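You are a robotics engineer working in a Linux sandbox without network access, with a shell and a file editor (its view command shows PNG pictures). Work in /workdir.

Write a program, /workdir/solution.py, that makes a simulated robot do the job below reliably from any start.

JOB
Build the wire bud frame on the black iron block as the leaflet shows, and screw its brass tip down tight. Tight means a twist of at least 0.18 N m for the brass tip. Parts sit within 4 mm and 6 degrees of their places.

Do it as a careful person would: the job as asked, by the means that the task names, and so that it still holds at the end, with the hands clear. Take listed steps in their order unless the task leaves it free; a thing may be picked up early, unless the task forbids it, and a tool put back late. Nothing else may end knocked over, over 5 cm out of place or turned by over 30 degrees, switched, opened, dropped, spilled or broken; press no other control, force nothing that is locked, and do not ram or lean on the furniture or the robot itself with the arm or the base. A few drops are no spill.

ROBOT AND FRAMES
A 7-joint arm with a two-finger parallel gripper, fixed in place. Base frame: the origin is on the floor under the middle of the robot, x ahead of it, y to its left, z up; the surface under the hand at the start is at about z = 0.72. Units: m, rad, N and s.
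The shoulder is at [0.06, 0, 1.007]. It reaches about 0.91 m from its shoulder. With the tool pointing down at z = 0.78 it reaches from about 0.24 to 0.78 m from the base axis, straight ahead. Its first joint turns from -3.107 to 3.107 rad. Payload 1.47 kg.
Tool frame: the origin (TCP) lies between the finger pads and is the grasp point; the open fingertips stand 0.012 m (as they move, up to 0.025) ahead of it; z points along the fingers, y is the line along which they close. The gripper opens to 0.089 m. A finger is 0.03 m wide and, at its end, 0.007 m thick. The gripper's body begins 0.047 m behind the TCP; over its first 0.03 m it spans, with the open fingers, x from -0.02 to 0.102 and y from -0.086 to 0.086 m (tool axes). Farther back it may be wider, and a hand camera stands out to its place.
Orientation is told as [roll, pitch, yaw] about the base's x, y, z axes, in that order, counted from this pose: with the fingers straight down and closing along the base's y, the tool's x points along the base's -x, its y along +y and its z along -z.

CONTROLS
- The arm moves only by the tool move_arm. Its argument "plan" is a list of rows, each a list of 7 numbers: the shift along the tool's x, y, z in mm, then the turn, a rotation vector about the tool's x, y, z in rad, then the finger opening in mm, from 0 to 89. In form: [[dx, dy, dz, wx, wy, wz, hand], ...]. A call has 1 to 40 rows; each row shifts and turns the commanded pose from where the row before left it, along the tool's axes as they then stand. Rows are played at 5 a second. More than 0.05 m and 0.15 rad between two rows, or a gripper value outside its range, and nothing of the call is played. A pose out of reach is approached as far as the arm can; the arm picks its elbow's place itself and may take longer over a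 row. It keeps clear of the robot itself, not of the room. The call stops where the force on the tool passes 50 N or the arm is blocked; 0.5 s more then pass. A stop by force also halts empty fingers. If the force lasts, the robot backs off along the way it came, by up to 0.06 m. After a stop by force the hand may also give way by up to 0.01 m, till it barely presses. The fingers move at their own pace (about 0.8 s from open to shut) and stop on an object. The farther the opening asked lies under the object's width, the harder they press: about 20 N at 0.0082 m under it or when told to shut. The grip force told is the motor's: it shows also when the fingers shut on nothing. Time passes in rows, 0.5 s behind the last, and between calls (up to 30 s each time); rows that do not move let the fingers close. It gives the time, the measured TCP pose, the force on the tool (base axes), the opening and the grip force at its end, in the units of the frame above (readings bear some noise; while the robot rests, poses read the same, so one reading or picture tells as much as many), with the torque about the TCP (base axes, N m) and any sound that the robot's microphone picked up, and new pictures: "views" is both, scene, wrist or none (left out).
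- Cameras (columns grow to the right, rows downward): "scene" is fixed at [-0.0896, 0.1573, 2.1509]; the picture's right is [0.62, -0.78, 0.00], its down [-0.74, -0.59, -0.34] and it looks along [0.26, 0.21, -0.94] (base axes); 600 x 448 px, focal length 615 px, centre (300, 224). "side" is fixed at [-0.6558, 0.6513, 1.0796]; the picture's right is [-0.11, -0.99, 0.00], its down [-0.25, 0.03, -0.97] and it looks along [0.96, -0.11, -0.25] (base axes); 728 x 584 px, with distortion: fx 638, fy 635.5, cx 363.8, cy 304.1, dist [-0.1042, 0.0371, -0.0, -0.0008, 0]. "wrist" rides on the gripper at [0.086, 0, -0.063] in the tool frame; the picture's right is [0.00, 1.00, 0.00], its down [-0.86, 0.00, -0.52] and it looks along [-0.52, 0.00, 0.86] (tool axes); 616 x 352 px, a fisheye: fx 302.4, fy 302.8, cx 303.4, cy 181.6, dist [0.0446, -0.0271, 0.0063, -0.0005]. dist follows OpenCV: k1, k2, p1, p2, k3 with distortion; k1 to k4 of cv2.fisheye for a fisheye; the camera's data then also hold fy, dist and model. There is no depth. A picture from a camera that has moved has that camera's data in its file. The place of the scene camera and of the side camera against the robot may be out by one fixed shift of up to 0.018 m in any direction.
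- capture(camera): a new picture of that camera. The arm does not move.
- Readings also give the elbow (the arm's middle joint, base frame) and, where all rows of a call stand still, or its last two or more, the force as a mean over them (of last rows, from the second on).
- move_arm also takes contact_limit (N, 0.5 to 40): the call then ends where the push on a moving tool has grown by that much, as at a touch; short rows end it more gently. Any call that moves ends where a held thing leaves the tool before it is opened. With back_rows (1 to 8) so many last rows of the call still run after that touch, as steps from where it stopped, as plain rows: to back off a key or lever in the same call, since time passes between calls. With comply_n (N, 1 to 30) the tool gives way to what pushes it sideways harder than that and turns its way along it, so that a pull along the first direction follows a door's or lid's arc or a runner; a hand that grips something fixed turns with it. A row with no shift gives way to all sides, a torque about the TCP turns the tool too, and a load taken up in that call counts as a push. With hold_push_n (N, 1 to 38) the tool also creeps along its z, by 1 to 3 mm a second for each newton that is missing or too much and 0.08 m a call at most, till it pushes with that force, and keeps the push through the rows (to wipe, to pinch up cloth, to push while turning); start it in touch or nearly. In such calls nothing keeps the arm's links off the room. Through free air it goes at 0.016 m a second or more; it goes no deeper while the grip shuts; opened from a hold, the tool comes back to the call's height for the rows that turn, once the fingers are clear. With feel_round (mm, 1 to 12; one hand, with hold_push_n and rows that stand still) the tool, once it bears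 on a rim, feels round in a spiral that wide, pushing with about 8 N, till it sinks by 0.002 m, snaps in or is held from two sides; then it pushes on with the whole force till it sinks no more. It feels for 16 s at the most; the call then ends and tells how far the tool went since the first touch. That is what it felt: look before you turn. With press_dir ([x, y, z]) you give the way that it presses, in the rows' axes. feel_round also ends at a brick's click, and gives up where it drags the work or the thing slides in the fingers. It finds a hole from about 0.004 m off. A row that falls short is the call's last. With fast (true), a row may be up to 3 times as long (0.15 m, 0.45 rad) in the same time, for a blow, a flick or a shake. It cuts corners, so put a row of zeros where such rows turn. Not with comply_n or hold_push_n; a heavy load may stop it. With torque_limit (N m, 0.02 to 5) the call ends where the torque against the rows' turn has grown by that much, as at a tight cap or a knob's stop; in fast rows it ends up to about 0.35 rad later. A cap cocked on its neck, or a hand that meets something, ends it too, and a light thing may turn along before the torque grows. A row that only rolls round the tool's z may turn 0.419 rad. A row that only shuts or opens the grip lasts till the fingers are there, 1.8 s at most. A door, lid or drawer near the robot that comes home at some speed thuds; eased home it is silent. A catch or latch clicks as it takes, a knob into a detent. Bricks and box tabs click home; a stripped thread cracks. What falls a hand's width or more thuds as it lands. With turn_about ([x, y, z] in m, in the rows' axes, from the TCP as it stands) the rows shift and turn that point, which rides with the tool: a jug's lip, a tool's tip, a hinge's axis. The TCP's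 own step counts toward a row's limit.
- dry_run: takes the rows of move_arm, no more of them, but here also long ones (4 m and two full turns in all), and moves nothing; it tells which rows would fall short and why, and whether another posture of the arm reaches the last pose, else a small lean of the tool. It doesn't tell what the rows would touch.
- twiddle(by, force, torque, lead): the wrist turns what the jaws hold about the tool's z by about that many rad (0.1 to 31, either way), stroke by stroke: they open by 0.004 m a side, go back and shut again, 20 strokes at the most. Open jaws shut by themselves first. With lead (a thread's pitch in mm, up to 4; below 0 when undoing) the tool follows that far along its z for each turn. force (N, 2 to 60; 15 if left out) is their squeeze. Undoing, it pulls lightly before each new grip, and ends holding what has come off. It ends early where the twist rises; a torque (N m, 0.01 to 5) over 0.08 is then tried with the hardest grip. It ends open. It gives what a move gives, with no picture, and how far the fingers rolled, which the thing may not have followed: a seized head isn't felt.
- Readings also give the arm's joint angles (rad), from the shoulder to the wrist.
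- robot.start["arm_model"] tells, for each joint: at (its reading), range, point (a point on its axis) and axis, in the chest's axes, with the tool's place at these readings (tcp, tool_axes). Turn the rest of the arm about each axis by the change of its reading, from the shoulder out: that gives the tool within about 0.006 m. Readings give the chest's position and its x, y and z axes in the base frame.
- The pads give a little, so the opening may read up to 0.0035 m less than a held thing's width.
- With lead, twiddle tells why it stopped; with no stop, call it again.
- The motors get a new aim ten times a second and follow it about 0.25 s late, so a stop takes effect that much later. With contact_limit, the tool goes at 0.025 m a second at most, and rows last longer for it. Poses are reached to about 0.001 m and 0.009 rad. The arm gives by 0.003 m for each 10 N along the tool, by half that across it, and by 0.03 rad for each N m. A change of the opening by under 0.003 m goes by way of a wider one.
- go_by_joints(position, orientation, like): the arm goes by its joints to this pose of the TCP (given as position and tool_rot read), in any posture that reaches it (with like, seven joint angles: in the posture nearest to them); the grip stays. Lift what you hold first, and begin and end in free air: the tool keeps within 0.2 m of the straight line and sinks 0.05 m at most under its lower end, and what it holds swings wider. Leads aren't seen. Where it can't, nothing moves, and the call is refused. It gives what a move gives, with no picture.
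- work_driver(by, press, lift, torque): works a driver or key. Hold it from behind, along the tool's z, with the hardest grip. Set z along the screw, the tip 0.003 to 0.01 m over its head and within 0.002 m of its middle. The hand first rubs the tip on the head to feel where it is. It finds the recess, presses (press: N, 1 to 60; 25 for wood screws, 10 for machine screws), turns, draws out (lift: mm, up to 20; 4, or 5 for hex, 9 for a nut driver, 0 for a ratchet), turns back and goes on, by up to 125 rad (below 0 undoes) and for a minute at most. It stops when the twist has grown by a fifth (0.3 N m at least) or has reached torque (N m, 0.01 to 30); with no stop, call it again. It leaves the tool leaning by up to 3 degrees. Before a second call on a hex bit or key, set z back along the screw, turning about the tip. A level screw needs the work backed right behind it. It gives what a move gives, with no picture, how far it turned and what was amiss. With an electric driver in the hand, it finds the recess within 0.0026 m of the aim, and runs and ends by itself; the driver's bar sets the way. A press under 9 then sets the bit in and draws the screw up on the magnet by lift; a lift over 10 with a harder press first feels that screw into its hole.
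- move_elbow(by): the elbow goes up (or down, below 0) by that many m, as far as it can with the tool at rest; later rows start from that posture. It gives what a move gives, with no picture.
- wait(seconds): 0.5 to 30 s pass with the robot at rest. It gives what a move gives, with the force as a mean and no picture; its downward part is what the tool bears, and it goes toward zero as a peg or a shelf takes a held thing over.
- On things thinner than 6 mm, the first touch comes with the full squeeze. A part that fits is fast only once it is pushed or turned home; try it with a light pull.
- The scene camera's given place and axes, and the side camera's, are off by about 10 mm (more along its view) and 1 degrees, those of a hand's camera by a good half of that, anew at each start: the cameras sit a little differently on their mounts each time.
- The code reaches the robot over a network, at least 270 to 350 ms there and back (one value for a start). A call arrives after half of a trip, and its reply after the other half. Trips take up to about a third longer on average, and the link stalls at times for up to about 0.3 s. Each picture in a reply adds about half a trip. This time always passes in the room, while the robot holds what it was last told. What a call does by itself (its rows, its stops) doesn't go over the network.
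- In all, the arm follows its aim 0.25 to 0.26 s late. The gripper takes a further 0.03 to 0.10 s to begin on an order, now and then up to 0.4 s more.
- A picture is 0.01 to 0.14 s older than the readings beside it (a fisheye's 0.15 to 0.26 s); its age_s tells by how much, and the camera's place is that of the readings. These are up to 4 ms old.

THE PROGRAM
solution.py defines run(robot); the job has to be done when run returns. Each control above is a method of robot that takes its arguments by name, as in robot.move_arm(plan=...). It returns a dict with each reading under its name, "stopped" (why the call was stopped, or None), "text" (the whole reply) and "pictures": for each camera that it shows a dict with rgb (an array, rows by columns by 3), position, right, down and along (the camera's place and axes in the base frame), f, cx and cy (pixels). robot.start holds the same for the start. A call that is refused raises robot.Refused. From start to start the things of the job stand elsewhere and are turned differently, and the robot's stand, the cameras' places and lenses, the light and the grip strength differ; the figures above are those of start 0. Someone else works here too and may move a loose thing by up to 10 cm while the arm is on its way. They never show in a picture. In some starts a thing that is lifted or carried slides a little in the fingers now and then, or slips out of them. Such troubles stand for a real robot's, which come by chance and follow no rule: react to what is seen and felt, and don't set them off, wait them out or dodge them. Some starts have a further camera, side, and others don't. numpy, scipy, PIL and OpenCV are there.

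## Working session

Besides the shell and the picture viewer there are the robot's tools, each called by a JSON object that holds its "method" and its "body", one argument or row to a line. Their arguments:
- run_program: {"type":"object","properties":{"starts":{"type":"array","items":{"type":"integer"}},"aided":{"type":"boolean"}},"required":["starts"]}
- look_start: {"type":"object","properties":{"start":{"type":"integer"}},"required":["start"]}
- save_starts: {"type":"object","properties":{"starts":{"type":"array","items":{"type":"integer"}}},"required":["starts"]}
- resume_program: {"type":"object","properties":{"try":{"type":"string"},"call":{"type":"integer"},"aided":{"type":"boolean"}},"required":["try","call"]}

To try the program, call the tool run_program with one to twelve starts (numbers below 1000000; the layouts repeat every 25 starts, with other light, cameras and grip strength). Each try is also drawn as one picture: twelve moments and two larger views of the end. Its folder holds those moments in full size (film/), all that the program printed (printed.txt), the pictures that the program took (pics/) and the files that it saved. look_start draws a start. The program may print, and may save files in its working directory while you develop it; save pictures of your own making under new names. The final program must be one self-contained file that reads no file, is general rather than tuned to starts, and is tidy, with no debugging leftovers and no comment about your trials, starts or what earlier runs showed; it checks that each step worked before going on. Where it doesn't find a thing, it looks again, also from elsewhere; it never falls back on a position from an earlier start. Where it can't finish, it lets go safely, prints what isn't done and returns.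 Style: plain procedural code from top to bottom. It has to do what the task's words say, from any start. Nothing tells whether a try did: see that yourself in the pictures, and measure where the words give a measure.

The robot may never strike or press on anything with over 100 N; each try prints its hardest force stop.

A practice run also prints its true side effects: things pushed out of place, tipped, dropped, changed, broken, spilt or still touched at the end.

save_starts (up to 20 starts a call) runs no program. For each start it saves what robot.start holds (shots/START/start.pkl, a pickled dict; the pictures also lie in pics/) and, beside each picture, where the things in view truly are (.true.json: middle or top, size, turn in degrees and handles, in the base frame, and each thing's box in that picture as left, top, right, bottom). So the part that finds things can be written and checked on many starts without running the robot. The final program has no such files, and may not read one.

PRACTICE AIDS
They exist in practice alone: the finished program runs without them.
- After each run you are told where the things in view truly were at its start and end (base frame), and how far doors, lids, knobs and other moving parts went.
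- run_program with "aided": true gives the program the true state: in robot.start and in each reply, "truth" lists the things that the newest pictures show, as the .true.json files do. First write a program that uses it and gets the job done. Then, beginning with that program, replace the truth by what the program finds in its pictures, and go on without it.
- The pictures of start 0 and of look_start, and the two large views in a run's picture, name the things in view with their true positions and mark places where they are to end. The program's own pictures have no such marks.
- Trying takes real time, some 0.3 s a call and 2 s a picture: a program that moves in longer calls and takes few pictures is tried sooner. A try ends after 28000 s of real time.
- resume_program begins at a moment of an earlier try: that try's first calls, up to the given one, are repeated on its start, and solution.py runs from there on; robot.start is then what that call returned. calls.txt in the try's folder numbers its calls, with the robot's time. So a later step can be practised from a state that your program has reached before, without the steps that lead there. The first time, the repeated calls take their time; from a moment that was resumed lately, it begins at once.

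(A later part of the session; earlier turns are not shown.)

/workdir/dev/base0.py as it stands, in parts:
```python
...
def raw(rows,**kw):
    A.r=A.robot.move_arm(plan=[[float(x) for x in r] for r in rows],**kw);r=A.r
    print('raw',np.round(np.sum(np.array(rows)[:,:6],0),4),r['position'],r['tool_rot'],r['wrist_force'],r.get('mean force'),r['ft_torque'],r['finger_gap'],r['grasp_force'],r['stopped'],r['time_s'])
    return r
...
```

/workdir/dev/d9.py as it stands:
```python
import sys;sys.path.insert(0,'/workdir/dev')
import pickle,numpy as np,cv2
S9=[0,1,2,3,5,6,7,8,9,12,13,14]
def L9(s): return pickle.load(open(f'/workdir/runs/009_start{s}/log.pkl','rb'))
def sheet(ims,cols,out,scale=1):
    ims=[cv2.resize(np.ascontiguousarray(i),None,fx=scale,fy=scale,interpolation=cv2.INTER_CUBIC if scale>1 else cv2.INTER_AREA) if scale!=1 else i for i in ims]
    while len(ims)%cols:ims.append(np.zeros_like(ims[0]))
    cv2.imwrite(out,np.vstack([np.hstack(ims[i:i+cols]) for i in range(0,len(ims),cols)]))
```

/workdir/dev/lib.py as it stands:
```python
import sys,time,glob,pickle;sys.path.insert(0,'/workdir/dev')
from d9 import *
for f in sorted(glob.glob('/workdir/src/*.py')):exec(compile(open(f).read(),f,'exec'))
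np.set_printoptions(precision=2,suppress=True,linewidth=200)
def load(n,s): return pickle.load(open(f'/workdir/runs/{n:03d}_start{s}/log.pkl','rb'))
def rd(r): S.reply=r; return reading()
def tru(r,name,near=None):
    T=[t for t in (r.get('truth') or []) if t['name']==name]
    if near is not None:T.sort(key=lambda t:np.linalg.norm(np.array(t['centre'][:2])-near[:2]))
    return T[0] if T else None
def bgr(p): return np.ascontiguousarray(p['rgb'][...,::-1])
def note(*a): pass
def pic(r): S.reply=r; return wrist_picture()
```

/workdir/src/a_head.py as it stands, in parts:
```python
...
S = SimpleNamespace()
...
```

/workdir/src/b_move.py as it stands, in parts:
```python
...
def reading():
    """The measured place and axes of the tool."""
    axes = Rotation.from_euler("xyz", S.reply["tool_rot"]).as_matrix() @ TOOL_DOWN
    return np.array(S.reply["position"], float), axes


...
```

{"method": "run_program", "body": {
  "starts": [2,13,14,15,1,3,5,6,7,10,11,12],
  "aided": true
}}

```text
start 2: the program ran to its end; ended at 326 s after 137 calls; force stops 0; side effects: none; picture: runs/012_start2/film.png
truly, at the start (base frame, m): iron block middle [0.661, -0.025, 0.848], turned -83.0 degrees; wire rib middle [0.625, 0.106, 0.846], turned 0.0 degrees; wire rib middle [0.625, 0.148, 0.846], turned 0.0 degrees; wire rib middle [0.625, 0.19, 0.846], turned 0.0 degrees; wire rib middle [0.625, 0.232, 0.846], turned 0.0 degrees; wire rib middle [0.615, -0.155, 0.846], turned 2.0 degrees; wire rib middle [0.617, -0.197, 0.846], turned 2.0 degrees; wire rib middle [0.618, -0.239, 0.846], turned 2.0 degrees; wire rib middle [0.62, -0.281, 0.846], turned 2.0 degrees; woven wire band middle [0.633, 0.349, 0.74], turned -90.0 degrees; large twisted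 hoop middle [0.632, -0.397, 0.744], turned -88.0 degrees; small twisted hoop middle [0.633, 0.349, 0.744], turned -90.0 degrees; crown cup middle [0.524, -0.596, 0.731], turned 3.0 degrees; brass tip middle [0.581, -0.525, 0.742], turned 103.0 degrees; parts board middle [0.629, -0.317, 0.733], turned -88.0 degrees
truly, at the end (base frame, m): iron block middle [0.661, -0.025, 0.848], turned -83.0 degrees; wire rib middle [0.716, -0.018, 0.843], turned 7.0 degrees; wire rib middle [0.698, 0.017, 0.843], turned 52.0 degrees; wire rib middle [0.655, 0.03, 0.843], turned 97.0 degrees; wire rib middle [0.618, 0.009, 0.843], turned 142.0 degrees; wire rib middle [0.705, -0.058, 0.843], turned -38.0 degrees; wire rib middle [0.668, -0.079, 0.843], turned -83.0 degrees; wire rib middle [0.627, -0.068, 0.843], turned -128.0 degrees; wire rib middle [0.607, -0.031, 0.843], turned -173.0 degrees; woven wire band middle [0.633, 0.349, 0.74], turned -90.0 degrees; large twisted hoop middle [0.632, -0.397, 0.744], turned -88.0 degrees; small twisted hoop middle [0.633, 0.349, 0.744], turned -90.0 degrees; crown cup middle [0.524, -0.596, 0.731], turned 3.0 degrees; brass tip middle [0.581, -0.525, 0.742], turned 103.0 degrees; leaflet middle [0.9, 0.0, 0.853], turned -86.0 degrees; long piece of binding wire middle [0.759, 0.095, 0.721]

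start 13: the program ran to its end; ended at 101 s after 31 calls; force stops 0; side effects: none; picture: runs/012_start13/film.png
truly, at the start (base frame, m): iron block middle [0.698, -0.005, 0.848], turned -90.0 degrees; wire rib middle [0.649, 0.165, 0.846], turned 0.0 degrees; wire rib middle [0.649, 0.207, 0.846], turned 0.0 degrees; wire rib middle [0.649, 0.249, 0.846], turned 0.0 degrees; wire rib middle [0.649, 0.291, 0.846], turned 0.0 degrees; wire rib middle [0.671, -0.118, 0.846], turned 0.0 degrees; wire rib middle [0.671, -0.16, 0.846], turned 0.0 degrees; wire rib middle [0.671, -0.202, 0.846], turned 0.0 degrees; wire rib middle [0.671, -0.244, 0.846], turned 0.0 degrees; woven wire band middle [0.658, 0.409, 0.74], turned -90.0 degrees; large twisted hoop middle [0.679, -0.36, 0.744], turned -90.0 degrees; small twisted hoop middle [0.658, 0.409, 0.744], turned -90.0 degrees; crown cup middle [0.772, -0.214, 0.74], turned 102.0 degrees; brass tip middle [0.564, -0.352, 0.738], turned 146.0 degrees; parts board middle [0.679, -0.28, 0.733], turned -90.0 degrees; wire S-hook middle [0.86, -0.26, 0.722], turned 25.0 degrees
truly, at the end (base frame, m): iron block middle [0.698, -0.005, 0.848], turned -90.0 degrees; wire rib middle [0.753, -0.002, 0.843], turned 0.0 degrees; wire rib middle [0.645, 0.239, 0.858], turned 21.0 degrees; wire rib middle [0.649, 0.252, 0.846], turned 0.0 degrees; wire rib middle [0.649, 0.291, 0.846], turned 0.0 degrees; wire rib middle [0.737, -0.044, 0.843], turned -45.0 degrees; wire rib middle [0.671, -0.171, 0.846], turned 0.0 degrees; wire rib middle [0.671, -0.201, 0.846], turned 0.0 degrees; wire rib middle [0.671, -0.243, 0.846], turned 0.0 degrees; woven wire band middle [0.658, 0.409, 0.74], turned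 -90.0 degrees; large twisted hoop middle [0.679, -0.36, 0.744], turned -90.0 degrees; small twisted hoop middle [0.658, 0.409, 0.744], turned -90.0 degrees; crown cup middle [0.772, -0.214, 0.74], turned 102.0 degrees; brass tip middle [0.564, -0.352, 0.738], turned 146.0 degrees; parts board middle [0.657, 0.319, 0.733], turned -90.0 degrees; long piece of binding wire middle [0.809, 0.145, 0.721]
Traceback (most recent call last):
  File "solution.py", line 764, in run
    _run(R)
    ~~~~^^^
  File "solution.py", line 737, in run
    set_ribs()
    ~~~~~~~~^^
  File "solution.py", line 726, in set_ribs
    raise Unfinished("a rib is not in its holder")
<run_path>.Unfinished: a rib is not in its holder

start 14: the program ran to its end; ended at 245 s after 117 calls; force stops 0; side effects: bud side is still touched; picture: runs/012_start14/film.png
truly, at the start (base frame, m): iron block middle [0.53, -0.089, 0.848], turned -17.0 degrees; wire rib middle [0.518, 0.062, 0.846], turned 0.0 degrees; wire rib middle [0.517, 0.104, 0.846], turned 0.0 degrees; wire rib middle [0.517, 0.146, 0.846], turned 0.0 degrees; wire rib middle [0.517, 0.188, 0.846], turned 0.0 degrees; wire rib middle [0.52, -0.219, 0.846], turned -1.0 degrees; wire rib middle [0.519, -0.261, 0.846], turned -1.0 degrees; wire rib middle [0.519, -0.303, 0.846], turned -1.0 degrees; wire rib middle [0.518, -0.345, 0.846], turned -1.0 degrees; woven wire band middle [0.525, 0.306, 0.74], turned -90.0 degrees; large twisted hoop middle [0.525, -0.462, 0.744], turned -91.0 degrees; small twisted hoop middle [0.525, 0.306, 0.744], turned -90.0 degrees; crown cup middle [0.462, -0.632, 0.731], turned 21.0 degrees; brass tip middle [0.603, -0.667, 0.738], turned -93.0 degrees; parts board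 middle [0.526, -0.382, 0.733], turned -91.0 degrees
truly, at the end (base frame, m): iron block middle [0.53, -0.089, 0.848], turned -17.0 degrees; wire rib middle [0.578, -0.063, 0.843], turned 28.0 degrees; wire rib middle [0.543, -0.036, 0.843], turned 73.0 degrees; wire rib middle [0.489, -0.013, 0.875], turned 118.0 degrees; wire rib middle [0.517, 0.189, 0.846], turned 0.0 degrees; wire rib middle [0.583, -0.105, 0.843], turned -16.0 degrees; wire rib middle [0.555, -0.138, 0.843], turned -62.0 degrees; wire rib middle [0.519, -0.303, 0.846], turned -1.0 degrees; wire rib middle [0.518, -0.345, 0.846], turned -1.0 degrees; woven wire band middle [0.525, 0.306, 0.74], turned -90.0 degrees; large twisted hoop middle [0.525, -0.462, 0.744], turned -91.0 degrees; small twisted hoop middle [0.525, 0.306, 0.744], turned -90.0 degrees; crown cup middle [0.462, -0.632, 0.731], turned 21.0 degrees; brass tip middle [0.603, -0.667, 0.738], turned -93.0 degrees; long piece of binding wire middle [0.659, 0.045, 0.721]; leaflet middle [0.785, -0.004, 0.853], turned -96.0 degrees
nt call last):
  File "solution.py", line 764, in run
    _run(R)
    ~~~~^^^
  File "solution.py", line 737, in run
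    set_ribs()
    ~~~~~~~~^^
  File "solution.py", line 727, in set_ribs
    if set_rib(source, way):
       ~~~~~~~^^^^^^^^^^^^^
  File "solution.py", line 716, in set_rib
    raise Unfinished("a rib did not go into its slot")
<run_path>.Unfinished: a rib did not go into its slot

start 15: the program ran to its end; ended at 241 s after 84 calls; force stops 0; side effects: none; picture: runs/012_start15/film.png
truly, at the start (base frame, m): iron block middle [0.487, -0.402, 0.848], turned -132.0 degrees; wire rib middle [0.588, -0.295, 0.846], turned -41.0 degrees; wire rib middle [0.615, -0.263, 0.846], turned -41.0 degrees; wire rib middle [0.643, -0.231, 0.846], turned -41.0 degrees; wire rib middle [0.67, -0.199, 0.846], turned -41.0 degrees; wire rib middle [0.398, -0.482, 0.846], turned -44.0 degrees; wire rib middle [0.369, -0.513, 0.846], turned -44.0 degrees; wire rib middle [0.34, -0.543, 0.846], turned -44.0 degrees; wire rib middle [0.31, -0.573, 0.846], turned -44.0 degrees; woven wire band middle [0.753, -0.115, 0.74], turned -131.0 degrees; large twisted hoop middle [0.236, -0.663, 0.744], turned -134.0 degrees; small twisted hoop middle [0.753, -0.115, 0.744], turned -131.0 degrees; crown cup middle [0.425, -0.58, 0.74], turned -130.0 degrees; brass tip middle [0.092, -0.773, 0.738], turned 124.0 degrees; parts board middle [0.291, -0.605, 0.733], turned -134.0 degrees; wire S-hook middle [0.424, -0.721, 0.722], turned -20.0 degrees
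truly, at the end (base frame, m): iron block middle [0.487, -0.402, 0.848], turned -132.0 degrees; wire rib middle [0.528, -0.439, 0.843], turned -42.0 degrees; wire rib middle [0.542, -0.399, 0.843], turned 2.0 degrees; wire rib middle [0.524, -0.361, 0.843], turned 47.0 degrees; wire rib middle [0.485, -0.347, 0.843], turned 92.0 degrees; wire rib middle [0.49, -0.457, 0.843], turned -87.0 degrees; wire rib middle [0.45, -0.443, 0.843], turned -132.0 degrees; wire rib middle [0.432, -0.405, 0.843], turned -178.0 degrees; wire rib middle [0.446, -0.365, 0.843], turned 138.0 degrees; woven wire band middle [0.753, -0.115, 0.74], turned -131.0 degrees; large twisted hoop middle [0.236, -0.663, 0.744], turned -134.0 degrees; small twisted hoop middle [0.753, -0.115, 0.744], turned -131.0 degrees; crown cup middle [0.425, -0.58, 0.74], turned -130.0 degrees; brass tip middle [0.092, -0.773, 0.738], turned 124.0 degrees; leaflet middle [0.723, -0.546, 0.853], turned -130.0 degrees; long piece of binding wire middle [0.674, -0.398, 0.721]

start 1: the program ran to its end; ended at 230 s after 77 calls; force stops 0; side effects: none; picture: runs/012_start1/film.png
truly, at the start (base frame, m): iron block middle [0.463, 0.337, 0.848], turned -54.0 degrees; wire rib middle [0.348, 0.447, 0.846], turned 44.0 degrees; wire rib middle [0.319, 0.477, 0.846], turned 44.0 degrees; wire rib middle [0.29, 0.507, 0.846], turned 44.0 degrees; wire rib middle [0.261, 0.537, 0.846], turned 44.0 degrees; wire rib middle [0.57, 0.233, 0.846], turned 43.0 degrees; wire rib middle [0.599, 0.202, 0.846], turned 43.0 degrees; wire rib middle [0.627, 0.171, 0.846], turned 43.0 degrees; wire rib middle [0.656, 0.14, 0.846], turned 43.0 degrees; woven wire band middle [0.184, 0.627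, 0.74], turned -46.0 degrees; large twisted hoop middle [0.741, 0.061, 0.744], turned -47.0 degrees; small twisted hoop middle [0.184, 0.627, 0.744], turned -46.0 degrees; crown cup middle [0.734, 0.068, 0.74], turned -47.0 degrees; brass tip middle [0.751, 0.338, 0.738], turned -162.0 degrees; long piece of binding wire middle [0.469, 0.533, 0.721]; parts board middle [0.687, 0.119, 0.733], turned -47.0 degrees
truly, at the end (base frame, m): iron block middle [0.463, 0.337, 0.848], turned -54.0 degrees; wire rib middle [0.472, 0.391, 0.843], turned 81.0 degrees; wire rib middle [0.43, 0.382, 0.843], turned 126.0 degrees; wire rib middle [0.409, 0.346, 0.843], turned 171.0 degrees; wire rib middle [0.418, 0.305, 0.843], turned -144.0 degrees; wire rib middle [0.508, 0.37, 0.843], turned 36.0 degrees; wire rib middle [0.517, 0.328, 0.843], turned -9.0 degrees; wire rib middle [0.496, 0.293, 0.843], turned -54.0 degrees; wire rib middle [0.452, 0.283, 0.843], turned -99.0 degrees; woven wire band middle [0.184, 0.627, 0.74], turned -46.0 degrees; large twisted hoop middle [0.741, 0.061, 0.744], turned -47.0 degrees; small twisted hoop middle [0.184, 0.627, 0.744], turned -46.0 degrees; crown cup middle [0.734, 0.068, 0.74], turned -47.0 degrees; brass tip middle [0.751, 0.338, 0.738], turned -162.0 degrees; leaflet middle [0.613, 0.593, 0.853], turned -50.0 degrees; long piece of binding wire middle [0.469, 0.533, 0.721]

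start 3: the program ran to its end; ended at 249 s after 87 calls; force stops 0; side effects: none; picture: runs/012_start3/film.png
truly, at the start (base frame, m): iron block middle [0.298, 0.452, 0.848], turned -138.0 degrees; wire rib middle [0.23, 0.587, 0.846], turned 45.0 degrees; wire rib middle [0.2, 0.616, 0.846], turned 45.0 degrees; wire rib middle [0.171, 0.646, 0.846], turned 45.0 degrees; wire rib middle [0.141, 0.676, 0.846], turned 45.0 degrees; wire rib middle [0.41, 0.385, 0.846], turned 45.0 degrees; wire rib middle [0.44, 0.355, 0.846], turned 45.0 degrees; wire rib middle [0.469, 0.325, 0.846], turned 45.0 degrees; wire rib middle [0.499, 0.295, 0.846], turned 45.0 degrees; woven wire band middle [0.064, 0.765, 0.74], turned -45.0 degrees; large twisted hoop middle [0.587, 0.218, 0.744], turned -45.0 degrees; small twisted hoop middle [0.064, 0.765, 0.744], turned -45.0 degrees; crown cup middle [0.507, 0.455, 0.738], turned 151.0 degrees; brass tip middle [0.763, 0.152, 0.738], turned 43.0 degrees; parts board middle [0.127, 0.701, 0.733], turned -45.0 degrees
truly, at the end (base frame, m): iron block middle [0.298, 0.452, 0.848], turned -138.0 degrees; wire rib middle [0.301, 0.507, 0.843], turned 87.0 degrees; wire rib middle [0.262, 0.492, 0.843], turned 132.0 degrees; wire rib middle [0.243, 0.455, 0.843], turned 177.0 degrees; wire rib middle [0.257, 0.415, 0.843], turned -138.0 degrees; wire rib middle [0.339, 0.488, 0.843], turned 42.0 degrees; wire rib middle [0.353, 0.448, 0.843], turned -3.0 degrees; wire rib middle [0.333, 0.409, 0.843], turned -48.0 degrees; wire rib middle [0.297, 0.396, 0.843], turned -93.0 degrees; woven wire band middle [0.064, 0.765, 0.74], turned -45.0 degrees; large twisted hoop middle [0.587, 0.218,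 0.744], turned -45.0 degrees; small twisted hoop middle [0.064, 0.765, 0.744], turned -45.0 degrees; crown cup middle [0.507, 0.455, 0.738], turned 151.0 degrees; brass tip middle [0.763, 0.152, 0.738], turned 43.0 degrees; leaflet middle [0.488, 0.735, 0.853], turned -52.0 degrees; long piece of binding wire middle [0.328, 0.674, 0.721]

start 5: the program ran to its end; ended at 234 s after 80 calls; force stops 0; side effects: none; picture: runs/012_start5/film.png
truly, at the start (base frame, m): iron block middle [0.632, 0.023, 0.848], turned -1.0 degrees; wire rib middle [0.668, 0.157, 0.846], turned 3.0 degrees; wire rib middle [0.665, 0.199, 0.846], turned 3.0 degrees; wire rib middle [0.663, 0.241, 0.846], turned 3.0 degrees; wire rib middle [0.66, 0.283, 0.846], turned 3.0 degrees; wire rib middle [0.665, -0.115, 0.846], turned 1.0 degrees; wire rib middle [0.666, -0.157, 0.846], turned 1.0 degrees; wire rib middle [0.666, -0.199, 0.846], turned 1.0 degrees; wire rib middle [0.667, -0.241, 0.846], turned 1.0 degrees; woven wire band middle [0.661, 0.401, 0.74], turned -87.0 degrees; large twisted hoop middle [0.676, -0.358, 0.744], turned -89.0 degrees; small twisted hoop middle [0.661, 0.401, 0.744], turned -87.0 degrees; crown cup middle [0.769, -0.118, 0.74], turned 49.0 degrees; brass tip middle [0.59, -0.134, 0.747], turned 97.0 degrees; parts board middle [0.675, -0.278, 0.733], turned -89.0 degrees
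truly, at the end (base frame, m): iron block middle [0.632, 0.023, 0.848], turned -1.0 degrees; wire rib middle [0.672, 0.061, 0.843], turned 44.0 degrees; wire rib middle [0.633, 0.078, 0.843], turned 89.0 degrees; wire rib middle [0.594, 0.064, 0.843], turned 134.0 degrees; wire rib middle [0.577, 0.023, 0.843], turned 179.0 degrees; wire rib middle [0.687, 0.023, 0.843], turned -1.0 degrees; wire rib middle [0.67, -0.016, 0.843], turned -46.0 degrees; wire rib middle [0.631, -0.031, 0.843], turned -91.0 degrees; wire rib middle [0.591, -0.013, 0.843], turned -136.0 degrees; woven wire band middle [0.661, 0.401, 0.74], turned -87.0 degrees; large twisted hoop middle [0.676, -0.358, 0.744], turned -89.0 degrees; small twisted hoop middle [0.661, 0.401, 0.744], turned -87.0 degrees; crown cup middle [0.769, -0.118, 0.74], turned 49.0 degrees; brass tip middle [0.59, -0.134, 0.747], turned 97.0 degrees; leaflet middle [0.939, 0.064, 0.853], turned -95.0 degrees; long piece of binding wire middle [0.809, 0.145, 0.721]

start 6: the program ran to its end; ended at 255 s after 90 calls; force stops 0; side effects: none; picture: runs/012_start6/film.png
truly, at the start (base frame, m): iron block middle [0.518, 0.4, 0.848], turned -32.0 degrees; wire rib middle [0.395, 0.477, 0.846], turned 47.0 degrees; wire rib middle [0.365, 0.506, 0.846], turned 47.0 degrees; wire rib middle [0.334, 0.535, 0.846], turned 47.0 degrees; wire rib middle [0.303, 0.564, 0.846], turned 47.0 degrees; wire rib middle [0.596, 0.258, 0.846], turned 46.0 degrees; wire rib middle [0.626, 0.229, 0.846], turned 46.0 degrees; wire rib middle [0.656, 0.2, 0.846], turned 46.0 degrees; wire rib middle [0.686, 0.17, 0.846], turned 46.0 degrees; woven wire band middle [0.223, 0.65, 0.74], turned -43.0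 degrees; large twisted hoop middle [0.775, 0.095, 0.744], turned -44.0 degrees; small twisted hoop middle [0.223, 0.65, 0.744], turned -43.0 degrees; crown cup middle [0.464, 0.26, 0.731], turned 168.0 degrees; brass tip middle [0.731, 0.315, 0.733], turned 139.0 degrees; parts board middle [0.289, 0.588, 0.733], turned -43.0 degrees; long piece of binding wire middle [0.505, 0.568, 0.721]
truly, at the end (base frame, m): iron block middle [0.518, 0.4, 0.848], turned -32.0 degrees; wire rib middle [0.545, 0.448, 0.843], turned 58.0 degrees; wire rib middle [0.506, 0.453, 0.843], turned 103.0 degrees; wire rib middle [0.471, 0.429, 0.843], turned 148.0 degrees; wire rib middle [0.464, 0.386, 0.843], turned -167.0 degrees; wire rib middle [0.571, 0.415, 0.843], turned 13.0 degrees; wire rib middle [0.564, 0.37, 0.843], turned -32.0 degrees; wire rib middle [0.53, 0.346, 0.843], turned -77.0 degrees; wire rib middle [0.49, 0.352, 0.843], turned -122.0 degrees; woven wire band middle [0.223, 0.65, 0.74], turned -43.0 degrees; large twisted hoop middle [0.775, 0.095, 0.744], turned -44.0 degrees; small twisted hoop middle [0.223, 0.65, 0.744], turned -43.0 degrees; crown cup middle [0.464, 0.26, 0.731], turned 168.0 degrees; brass tip middle [0.731, 0.315, 0.733], turned 139.0 degrees; leaflet middle [0.668, 0.629, 0.853], turned -50.0 degrees; long piece of binding wire middle [0.505, 0.568, 0.721]

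start 7: the program ran to its end; ended at 263 s after 99 calls; force stops 0; side effects: none; picture: runs/012_start7/film.png
truly, at the start (base frame, m): iron block middle [0.656, -0.031, 0.848], turned -96.0 degrees; wire rib middle [0.621, 0.106, 0.846], turned 0.0 degrees; wire rib middle [0.621, 0.148, 0.846], turned 0.0 degrees; wire rib middle [0.621, 0.19, 0.846], turned 0.0 degrees; wire rib middle [0.621, 0.232, 0.846], turned 0.0 degrees; wire rib middle [0.621, -0.168, 0.846], turned 0.0 degrees; wire rib middle [0.621, -0.21, 0.846], turned 0.0 degrees; wire rib middle [0.621, -0.252, 0.846], turned 0.0 degrees; wire rib middle [0.621, -0.294, 0.846], turned 0.0 degrees; woven wire band middle [0.629, 0.35, 0.74], turned -90.0 degrees; large twisted hoop middle [0.629, -0.41, 0.744], turned -90.0 degrees; small twisted hoop middle [0.629, 0.35, 0.744], turned -90.0 degrees; crown cup middle [0.599, -0.588, 0.731], turned 56.0 degrees; brass tip middle [0.591, -0.513, 0.747], turned 5.0 degrees; parts board middle [0.629, -0.33, 0.733], turned -90.0 degrees
truly, at the end (base frame, m): iron block middle [0.656, -0.031, 0.848], turned -96.0 degrees; wire rib middle [0.699, 0.004, 0.843], turned 39.0 degrees; wire rib middle [0.662, 0.024, 0.843], turned 84.0 degrees; wire rib middle [0.621, 0.012, 0.843], turned 129.0 degrees; wire rib middle [0.602, -0.025, 0.843], turned 174.0 degrees; wire rib middle [0.711, -0.036, 0.843], turned -6.0 degrees; wire rib middle [0.691, -0.073, 0.843], turned -51.0 degrees; wire rib middle [0.651, -0.085, 0.843], turned -96.0 degrees; wire rib middle [0.614, -0.065, 0.843], turned -141.0 degrees; woven wire band middle [0.629, 0.35, 0.74], turned -90.0 degrees; large twisted hoop middle [0.629, -0.41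, 0.744], turned -90.0 degrees; small twisted hoop middle [0.629, 0.35, 0.744], turned -90.0 degrees; crown cup middle [0.599, -0.588, 0.731], turned 56.0 degrees; brass tip middle [0.591, -0.513, 0.747], turned 5.0 degrees; leaflet middle [0.87, 0.012, 0.853], turned -91.0 degrees; long piece of binding wire middle [0.759, 0.095, 0.721]

start 10: the program ran to its end; ended at 244 s after 82 calls; force stops 0; side effects: none; picture: runs/012_start10/film.png
truly, at the start (base frame, m): iron block middle [0.571, 0.017, 0.848], turned -16.0 degrees; wire rib middle [0.567, 0.16, 0.846], turned -2.0 degrees; wire rib middle [0.568, 0.202, 0.846], turned -2.0 degrees; wire rib middle [0.57, 0.244, 0.846], turned -2.0 degrees; wire rib middle [0.571, 0.286, 0.846], turned -2.0 degrees; wire rib middle [0.578, -0.142, 0.846], turned -2.0 degrees; wire rib middle [0.577, -0.184, 0.846], turned -2.0 degrees; wire rib middle [0.575, -0.226, 0.846], turned -2.0 degrees; wire rib middle [0.574, -0.268, 0.846], turned -2.0 degrees; woven wire band middle [0.584, 0.403, 0.74], turned -92.0 degrees; large twisted hoop middle [0.578, -0.385, 0.744], turned -92.0 degrees; small twisted hoop middle [0.584, 0.403, 0.744], turned -92.0 degrees; crown cup middle [0.569, -0.511, 0.736], turned -64.0 degrees; brass tip middle [0.504, -0.181, 0.747], turned 171.0 degrees; parts board middle [0.581, -0.305, 0.733], turned -92.0 degrees; wire S-hook middle [0.75, -0.34, 0.722], turned 75.0 degrees
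truly, at the end (base frame, m): iron block middle [0.571, 0.017, 0.848], turned -16.0 degrees; wire rib middle [0.619, 0.044, 0.843], turned 30.0 degrees; wire rib middle [0.588, 0.069, 0.843], turned 74.0 degrees; wire rib middle [0.542, 0.064, 0.843], turned 119.0 degrees; wire rib middle [0.518, 0.032, 0.843], turned 164.0 degrees; wire rib middle [0.624, 0.002, 0.843], turned -16.0 degrees; wire rib middle [0.598, -0.031, 0.843], turned -61.0 degrees; wire rib middle [0.559, -0.037, 0.843], turned -106.0 degrees; wire rib middle [0.523, -0.01, 0.843], turned -151.0 degrees; woven wire band middle [0.584, 0.403, 0.74], turned -92.0 degrees; large twisted hoop middle [0.578, -0.385, 0.744], turned -92.0 degrees; small twisted hoop middle [0.584, 0.403, 0.744], turned -92.0 degrees; crown cup middle [0.569, -0.511, 0.736], turned -64.0 degrees; brass tip middle [0.504, -0.181, 0.747], turned 171.0 degrees; leaflet middle [0.863, 0.09, 0.853], turned -81.0 degrees; long piece of binding wire middle [0.709, 0.145, 0.721]

start 11: the program ran to its end; ended at 259 s after 98 calls; force stops 0; side effects: none; picture: runs/012_start11/film.png
truly, at the start (base frame, m): iron block middle [0.395, 0.419, 0.848], turned -38.0 degrees; wire rib middle [0.293, 0.514, 0.846], turned 45.0 degrees; wire rib middle [0.264, 0.544, 0.846], turned 45.0 degrees; wire rib middle [0.234, 0.574, 0.846], turned 45.0 degrees; wire rib middle [0.204, 0.603, 0.846], turned 45.0 degrees; wire rib middle [0.487, 0.321, 0.846], turned 45.0 degrees; wire rib middle [0.517, 0.291, 0.846], turned 45.0 degrees; wire rib middle [0.546, 0.261, 0.846], turned 45.0 degrees; wire rib middle [0.576, 0.231, 0.846], turned 45.0 degrees; woven wire band middle [0.127, 0.692, 0.74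], turned -45.0 degrees; large twisted hoop middle [0.664, 0.155, 0.744], turned -45.0 degrees; small twisted hoop middle [0.127, 0.692, 0.744], turned -45.0 degrees; crown cup middle [0.721, 0.013, 0.731], turned 58.0 degrees; brass tip middle [0.66, 0.351, 0.738], turned -93.0 degrees; long piece of binding wire middle [0.399, 0.603, 0.721]; parts board middle [0.19, 0.629, 0.733], turned -45.0 degrees
truly, at the end (base frame, m): iron block middle [0.395, 0.419, 0.848], turned -38.0 degrees; wire rib middle [0.429, 0.463, 0.843], turned 52.0 degrees; wire rib middle [0.388, 0.474, 0.843], turned 97.0 degrees; wire rib middle [0.353, 0.455, 0.843], turned 142.0 degrees; wire rib middle [0.34, 0.413, 0.843], turned -173.0 degrees; wire rib middle [0.449, 0.426, 0.843], turned 7.0 degrees; wire rib middle [0.439, 0.386, 0.843], turned -38.0 degrees; wire rib middle [0.402, 0.365, 0.843], turned -83.0 degrees; wire rib middle [0.359, 0.378, 0.843], turned -128.0 degrees; woven wire band middle [0.127, 0.692, 0.74], turned -45.0 degrees; large twisted hoop middle [0.664, 0.155, 0.744], turned -45.0 degrees; small twisted hoop middle [0.127, 0.692, 0.744], turned -45.0 degrees; crown cup middle [0.721, 0.013, 0.731], turned 58.0 degrees; brass tip middle [0.66, 0.351, 0.738], turned -93.0 degrees; leaflet middle [0.571, 0.668, 0.853], turned -35.0 degrees; long piece of binding wire middle [0.399, 0.603, 0.721]

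start 12: the program ran to its end; ended at 164 s after 78 calls; force stops 0; side effects: bud side is still touched; picture: runs/012_start12/film.png
truly, at the start (base frame, m): iron block middle [0.572, 0.298, 0.848], turned -143.0 degrees; wire rib middle [0.417, 0.383, 0.846], turned 44.0 degrees; wire rib middle [0.387, 0.413, 0.846], turned 44.0 degrees; wire rib middle [0.358, 0.443, 0.846], turned 44.0 degrees; wire rib middle [0.329, 0.473, 0.846], turned 44.0 degrees; wire rib middle [0.628, 0.179, 0.846], turned 45.0 degrees; wire rib middle [0.658, 0.149, 0.846], turned 45.0 degrees; wire rib middle [0.688, 0.12, 0.846], turned 45.0 degrees; wire rib middle [0.717, 0.09, 0.846], turned 45.0 degrees; woven wire band middle [0.252, 0.563, 0.74], turned -46.0 degrees; large twisted hoop middle [0.805, 0.013, 0.744], turned -45.0 degrees; small twisted hoop middle [0.252, 0.563, 0.744], turned -46.0 degrees; crown cup middle [0.573, 0.071, 0.735], turned -4.0 degrees; brass tip middle [0.907, -0.136, 0.738], turned 64.0 degrees; parts board middle [0.315, 0.499, 0.733], turned -46.0 degrees
truly, at the end (base frame, m): iron block middle [0.572, 0.298, 0.848], turned -143.0 degrees; wire rib middle [0.616, 0.33, 0.843], turned 37.0 degrees; wire rib middle [0.58, 0.353, 0.869], turned 82.0 degrees; wire rib middle [0.358, 0.443, 0.846], turned 44.0 degrees; wire rib middle [0.329, 0.473, 0.846], turned 44.0 degrees; wire rib middle [0.626, 0.29, 0.843], turned -8.0 degrees; wire rib middle [0.658, 0.149, 0.846], turned 45.0 degrees; wire rib middle [0.688, 0.12, 0.846], turned 45.0 degrees; wire rib middle [0.717, 0.09, 0.846], turned 45.0 degrees; woven wire band middle [0.252, 0.563, 0.74], turned -46.0 degrees; large twisted hoop middle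 [0.805, 0.013, 0.744], turned -45.0 degrees; small twisted hoop middle [0.252, 0.563, 0.744], turned -46.0 degrees; crown cup middle [0.573, 0.071, 0.735], turned -4.0 degrees; brass tip middle [0.907, -0.136, 0.738], turned 64.0 degrees; leaflet middle [0.668, 0.513, 0.853], turned -39.0 degrees; long piece of binding wire middle [0.54, 0.462, 0.721]
nt call last):
  File "solution.py", line 764, in run
    _run(R)
    ~~~~^^^
  File "solution.py", line 737, in run
    set_ribs()
    ~~~~~~~~^^
  File "solution.py", line 727, in set_ribs
    if set_rib(source, way):
       ~~~~~~~^^^^^^^^^^^^^
  File "solution.py", line 716, in set_rib
    raise Unfinished("a rib did not go into its slot")
<run_path>.Unfinished: a rib did not go into its slot
```

```bash
cd /workdir; cat > /tmp/a.py <<'E'
exec(open('dev/lib.py').read())
import re
for s in (2,13,14,15,1,3,5,6,7,10,11,12):
  N=open(f'runs/012_start{s}/notes.txt').read().splitlines()
  L=load(12,s);o=[]
  for i,r in enumerate(L):
    if r['tag'] in('closed','lift') and r['pictures'] and r['truth']:
        p,R=rd(r);t=tru(r,'wire rib',p+R@[.003,0,0]);c=R.T@(np.array(t['centre'])-p)*1e3
        if r['tag']=='closed':c0=c
        else:
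            pr=[l for l in N if 'probe' in l and int(re.match(r'\[(\d+)',l)[1])>i]
            k=0
            while k<len(pr) and float(pr[k].split()[-2])<15:k+=1
            if r['finger_gap']<.001:continue
            sl=float(pr[0].split()[5])
            o.append(f"{c[0]-c0[0]:.0f},{c[2]-c0[2]:.0f},t{t['tilt']},s{sl:.1f},n{k}" if (abs(sl)>.6 or k or abs(c[2]-c0[2])>1.5) else '.')
  print(s,' '.join(o));[print('   ',l[:200]) for l in N if 'LOST' in l]
E
python3 /tmp/a.py; grep probe runs/012_start12/notes.txt | tail -12;  grep probe runs/012_start14/notes.txt | tail -12
```

```text
2 1,6,t1,s3.2,n1 . 1,1,t2,s-0.2,n5 . . -0,3,t1,s-2.7,n7 . .
    [40|112] LOST stopped in row 10: the held thing left the tool; t [0.6213, 0.1444, 1.0676] [([0.624, 0.15, 0.846], 4)]
13 . .
    [30|98] LOST stopped in row 11: the held thing left the tool; t [0.6397, 0.2019, 1.0874] [([0.645, 0.239, 0.858], 19), ([0.649, 0.252, 0.846], 4), ([0.671, -0.171, 0.846], 4)]
14 . . -1,-0,t0,s1.3,n0 5,0,t2,s4.6,n5 12,1,t0,s4.3,n12
15 . . . 0,5,t0,s1.8,n1 . . . .
1 . . . . . . . .
3 . . . . . -0,0,t0,s-2.8,n1 . .
5 . . 1,-0,t0,s0.9,n0 -1,0,t0,s0.6,n0 -1,4,t0,s-0.1,n1 -0,0,t0,s0.7,n0 . -1,3,t0,s0.4,n0
6 . . . -2,6,t1,s-0.5,n1 . -1,3,t0,s0.5,n0 . 1,-0,t0,s0.2,n1
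7 . . . . . . -0,-0,t0,s-11.8,n4 -0,-0,t0,s-0.8,n0
10 . . . . . . . .
11 -0,5,t1,s2.4,n1 -2,-1,t3,s-2.8,n0 . . -1,3,t1,s1.7,n0 0,-0,t0,s1.5,n3 . .
12 -0,-0,t0,s0.7,n0 . 1,5,t2,s4.5,n12
[38|108] probe 0 0 slid 4.548 miss [0.94 1.12] depth -5.076 3.000
[41|113] probe 3 0 slid -2.767 miss [ 0.15 -0.55] depth 13.079 3.000
[44|117] probe -3 0 slid -1.739 miss [-0.41 -0.16] depth -4.875 3.000
[49|124] probe 0 1.500 slid -9.177 miss [-1.08  0.32] depth -6.088 3.000
[54|130] probe 0 -1.500 slid -1.738 miss [ 0.24 -0.09] depth -4.688 3.000
[58|136] probe 6 0 slid -1.547 miss [-0.05 -0.37] depth 12.337 3.000
[61|140] probe -6 0 slid -1.710 miss [ 0.21 -0.43] depth -4.874 3.000
[64|144] probe 3 1.500 slid -7.486 miss [ 0.97 -0.06] depth -6.175 3.000
[67|148] probe 3 -1.500 slid -1.757 miss [0.73 0.04] depth -5.675 3.000
[71|154] probe -3 1.500 slid -1.709 miss [-0.2  -0.44] depth -4.774 3.000
[74|158] probe -3 -1.500 slid -1.818 miss [-0.22  0.53] depth -6.175 3.000
[77|162] probe 0 0 slid -1.888 miss [ 0.34 -0.03] depth -4.475 3.000
[72|179] probe 0 0 slid 4.321 miss [-0.63 -0.06] depth -0.910 2.400
[76|185] probe 3 0 slid -10.325 miss [-0.87 -0.21] depth -1.010 2.400
[81|192] probe -3 0 slid 1.645 miss [-0.69  0.31] depth -0.698 2.400
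[84|196] probe 0 1.500 slid -10.773 miss [-0.63  0.36] depth -1.210 2.400
[88|202] probe 0 -1.500 slid 1.821 miss [-1.09  0.11] depth -1.110 2.400
[91|207] probe 6 0 slid -10.975 miss [0.67 0.36] depth -0.810 2.400
[95|212] probe -6 0 slid 0.603 miss [0.14 0.16] depth -0.611 2.400
[98|217] probe 3 1.500 slid 3.175 miss [-0.32 -0.43] depth -0.709 2.400
[103|224] probe 3 -1.500 slid 3.423 miss [-0.62  0.1 ] depth -0.610 2.400
[106|229] probe -3 1.500 slid 2.622 miss [-0.22  0.4 ] depth -0.310 2.400
[112|237] probe -3 -1.500 slid 3.196 miss [-0.18 -0.17] depth -0.311 2.400
[116|243] probe 0 0 slid -9.415 miss [-0.75  0.31] depth -1.010 2.400
```

```bash
cd /workdir; cat > /tmp/a.py <<'E'
exec(open('dev/lib.py').read())
ims=[]
for s,ks in ((14,(2,3,4)),(3,(5,)),(7,(6,)),(11,(1,5)),(12,(2,)),(2,(0,2,6)),(6,(7,))):
  L=load(12,s);S.mount=L[-1]['state']['mount']
  C=[i for i,r in enumerate(L) if r['tag']=='closed' and r['pictures']]
  for k in ks:
    i=C[k];j=[j for j in range(i,len(L)) if L[j]['tag']=='lift' and L[j]['pictures']][0]
    for m in (i,j):
        r=L[m];p,R=rd(r);t=tru(r,'wire rib',p+R@[.003,0,0])
        im=bgr(r['pictures']['wrist'])[45:245,274:334].copy();im=cv2.resize(im,None,fx=2.5,fy=2.5,interpolation=cv2.INTER_CUBIC);cv2.putText(im,f'{s}/{k}',(2,14),0,.5,(0,255,255),1);ims.append(im)
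        if s in(14,11):print(s,k,R.T@(np.array(t['centre'])-p)*1e3,t['tilt'],t['foot_top_z'],r['tool_rot'],r['position'],r['finger_gap'],r['grasp_force'])
sheet(ims,12,'v/a.png')
E
python3 /tmp/a.py
```

```text
14 2 [ 0.65  0.4  51.1 ] 0 [0.729, 0.963] [0.0, -0.003, -3.133] [0.5175, 0.0994, 0.8971] 0.0028 25.1
14 2 [ 0.1   0.12 50.7 ] 0 [0.758, 0.993] [-0.003, 0.0, -1.86] [0.545, -0.0391, 0.9267] 0.0028 25.2
14 3 [ 5.9   0.25 48.8 ] 1 [0.729, 0.963] [0.002, 0.0, 3.133] [0.5131, -0.2636, 0.8948] 0.0027 24.6
14 3 [11.03  0.06 49.17] 2 [0.757, 0.994] [-0.003, -0.003, 2.072] [0.5537, -0.1325, 0.9252] 0.0027 25.2
14 4 [ 5.6   0.03 48.21] 0 [0.729, 0.963] [-0.002, 0.002, -3.136] [0.5113, 0.1409, 0.8942] 0.0024 25.5
14 4 [17.59 -0.12 49.2 ] 0 [0.758, 0.993] [-0.002, 0.0, -1.079] [0.5065, -0.0474, 0.9242] 0.0024 24.7
11 1 [ 1.57 -0.45 50.7 ] 0 [0.729, 0.963] [-0.001, 0.001, -2.358] [0.4902, 0.3155, 0.8967] 0.0029 16.8
11 1 [ 0.05 -0.21 50.2 ] 3 [0.755, 0.994] [-0.004, -0.002, -3.011] [0.4481, 0.4246, 0.9252] 0.0029 17.3
11 5 [ 2.69 -0.26 50.7 ] 0 [0.729, 0.963] [0.0, 0.0, -2.349] [0.5483, 0.2559, 0.8967] 0.0029 16.7
11 5 [ 2.81  0.24 50.31] 0 [0.759, 0.993] [-0.003, 0.002, 1.704] [0.4017, 0.3669, 0.9263] 0.0029 17.0
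```

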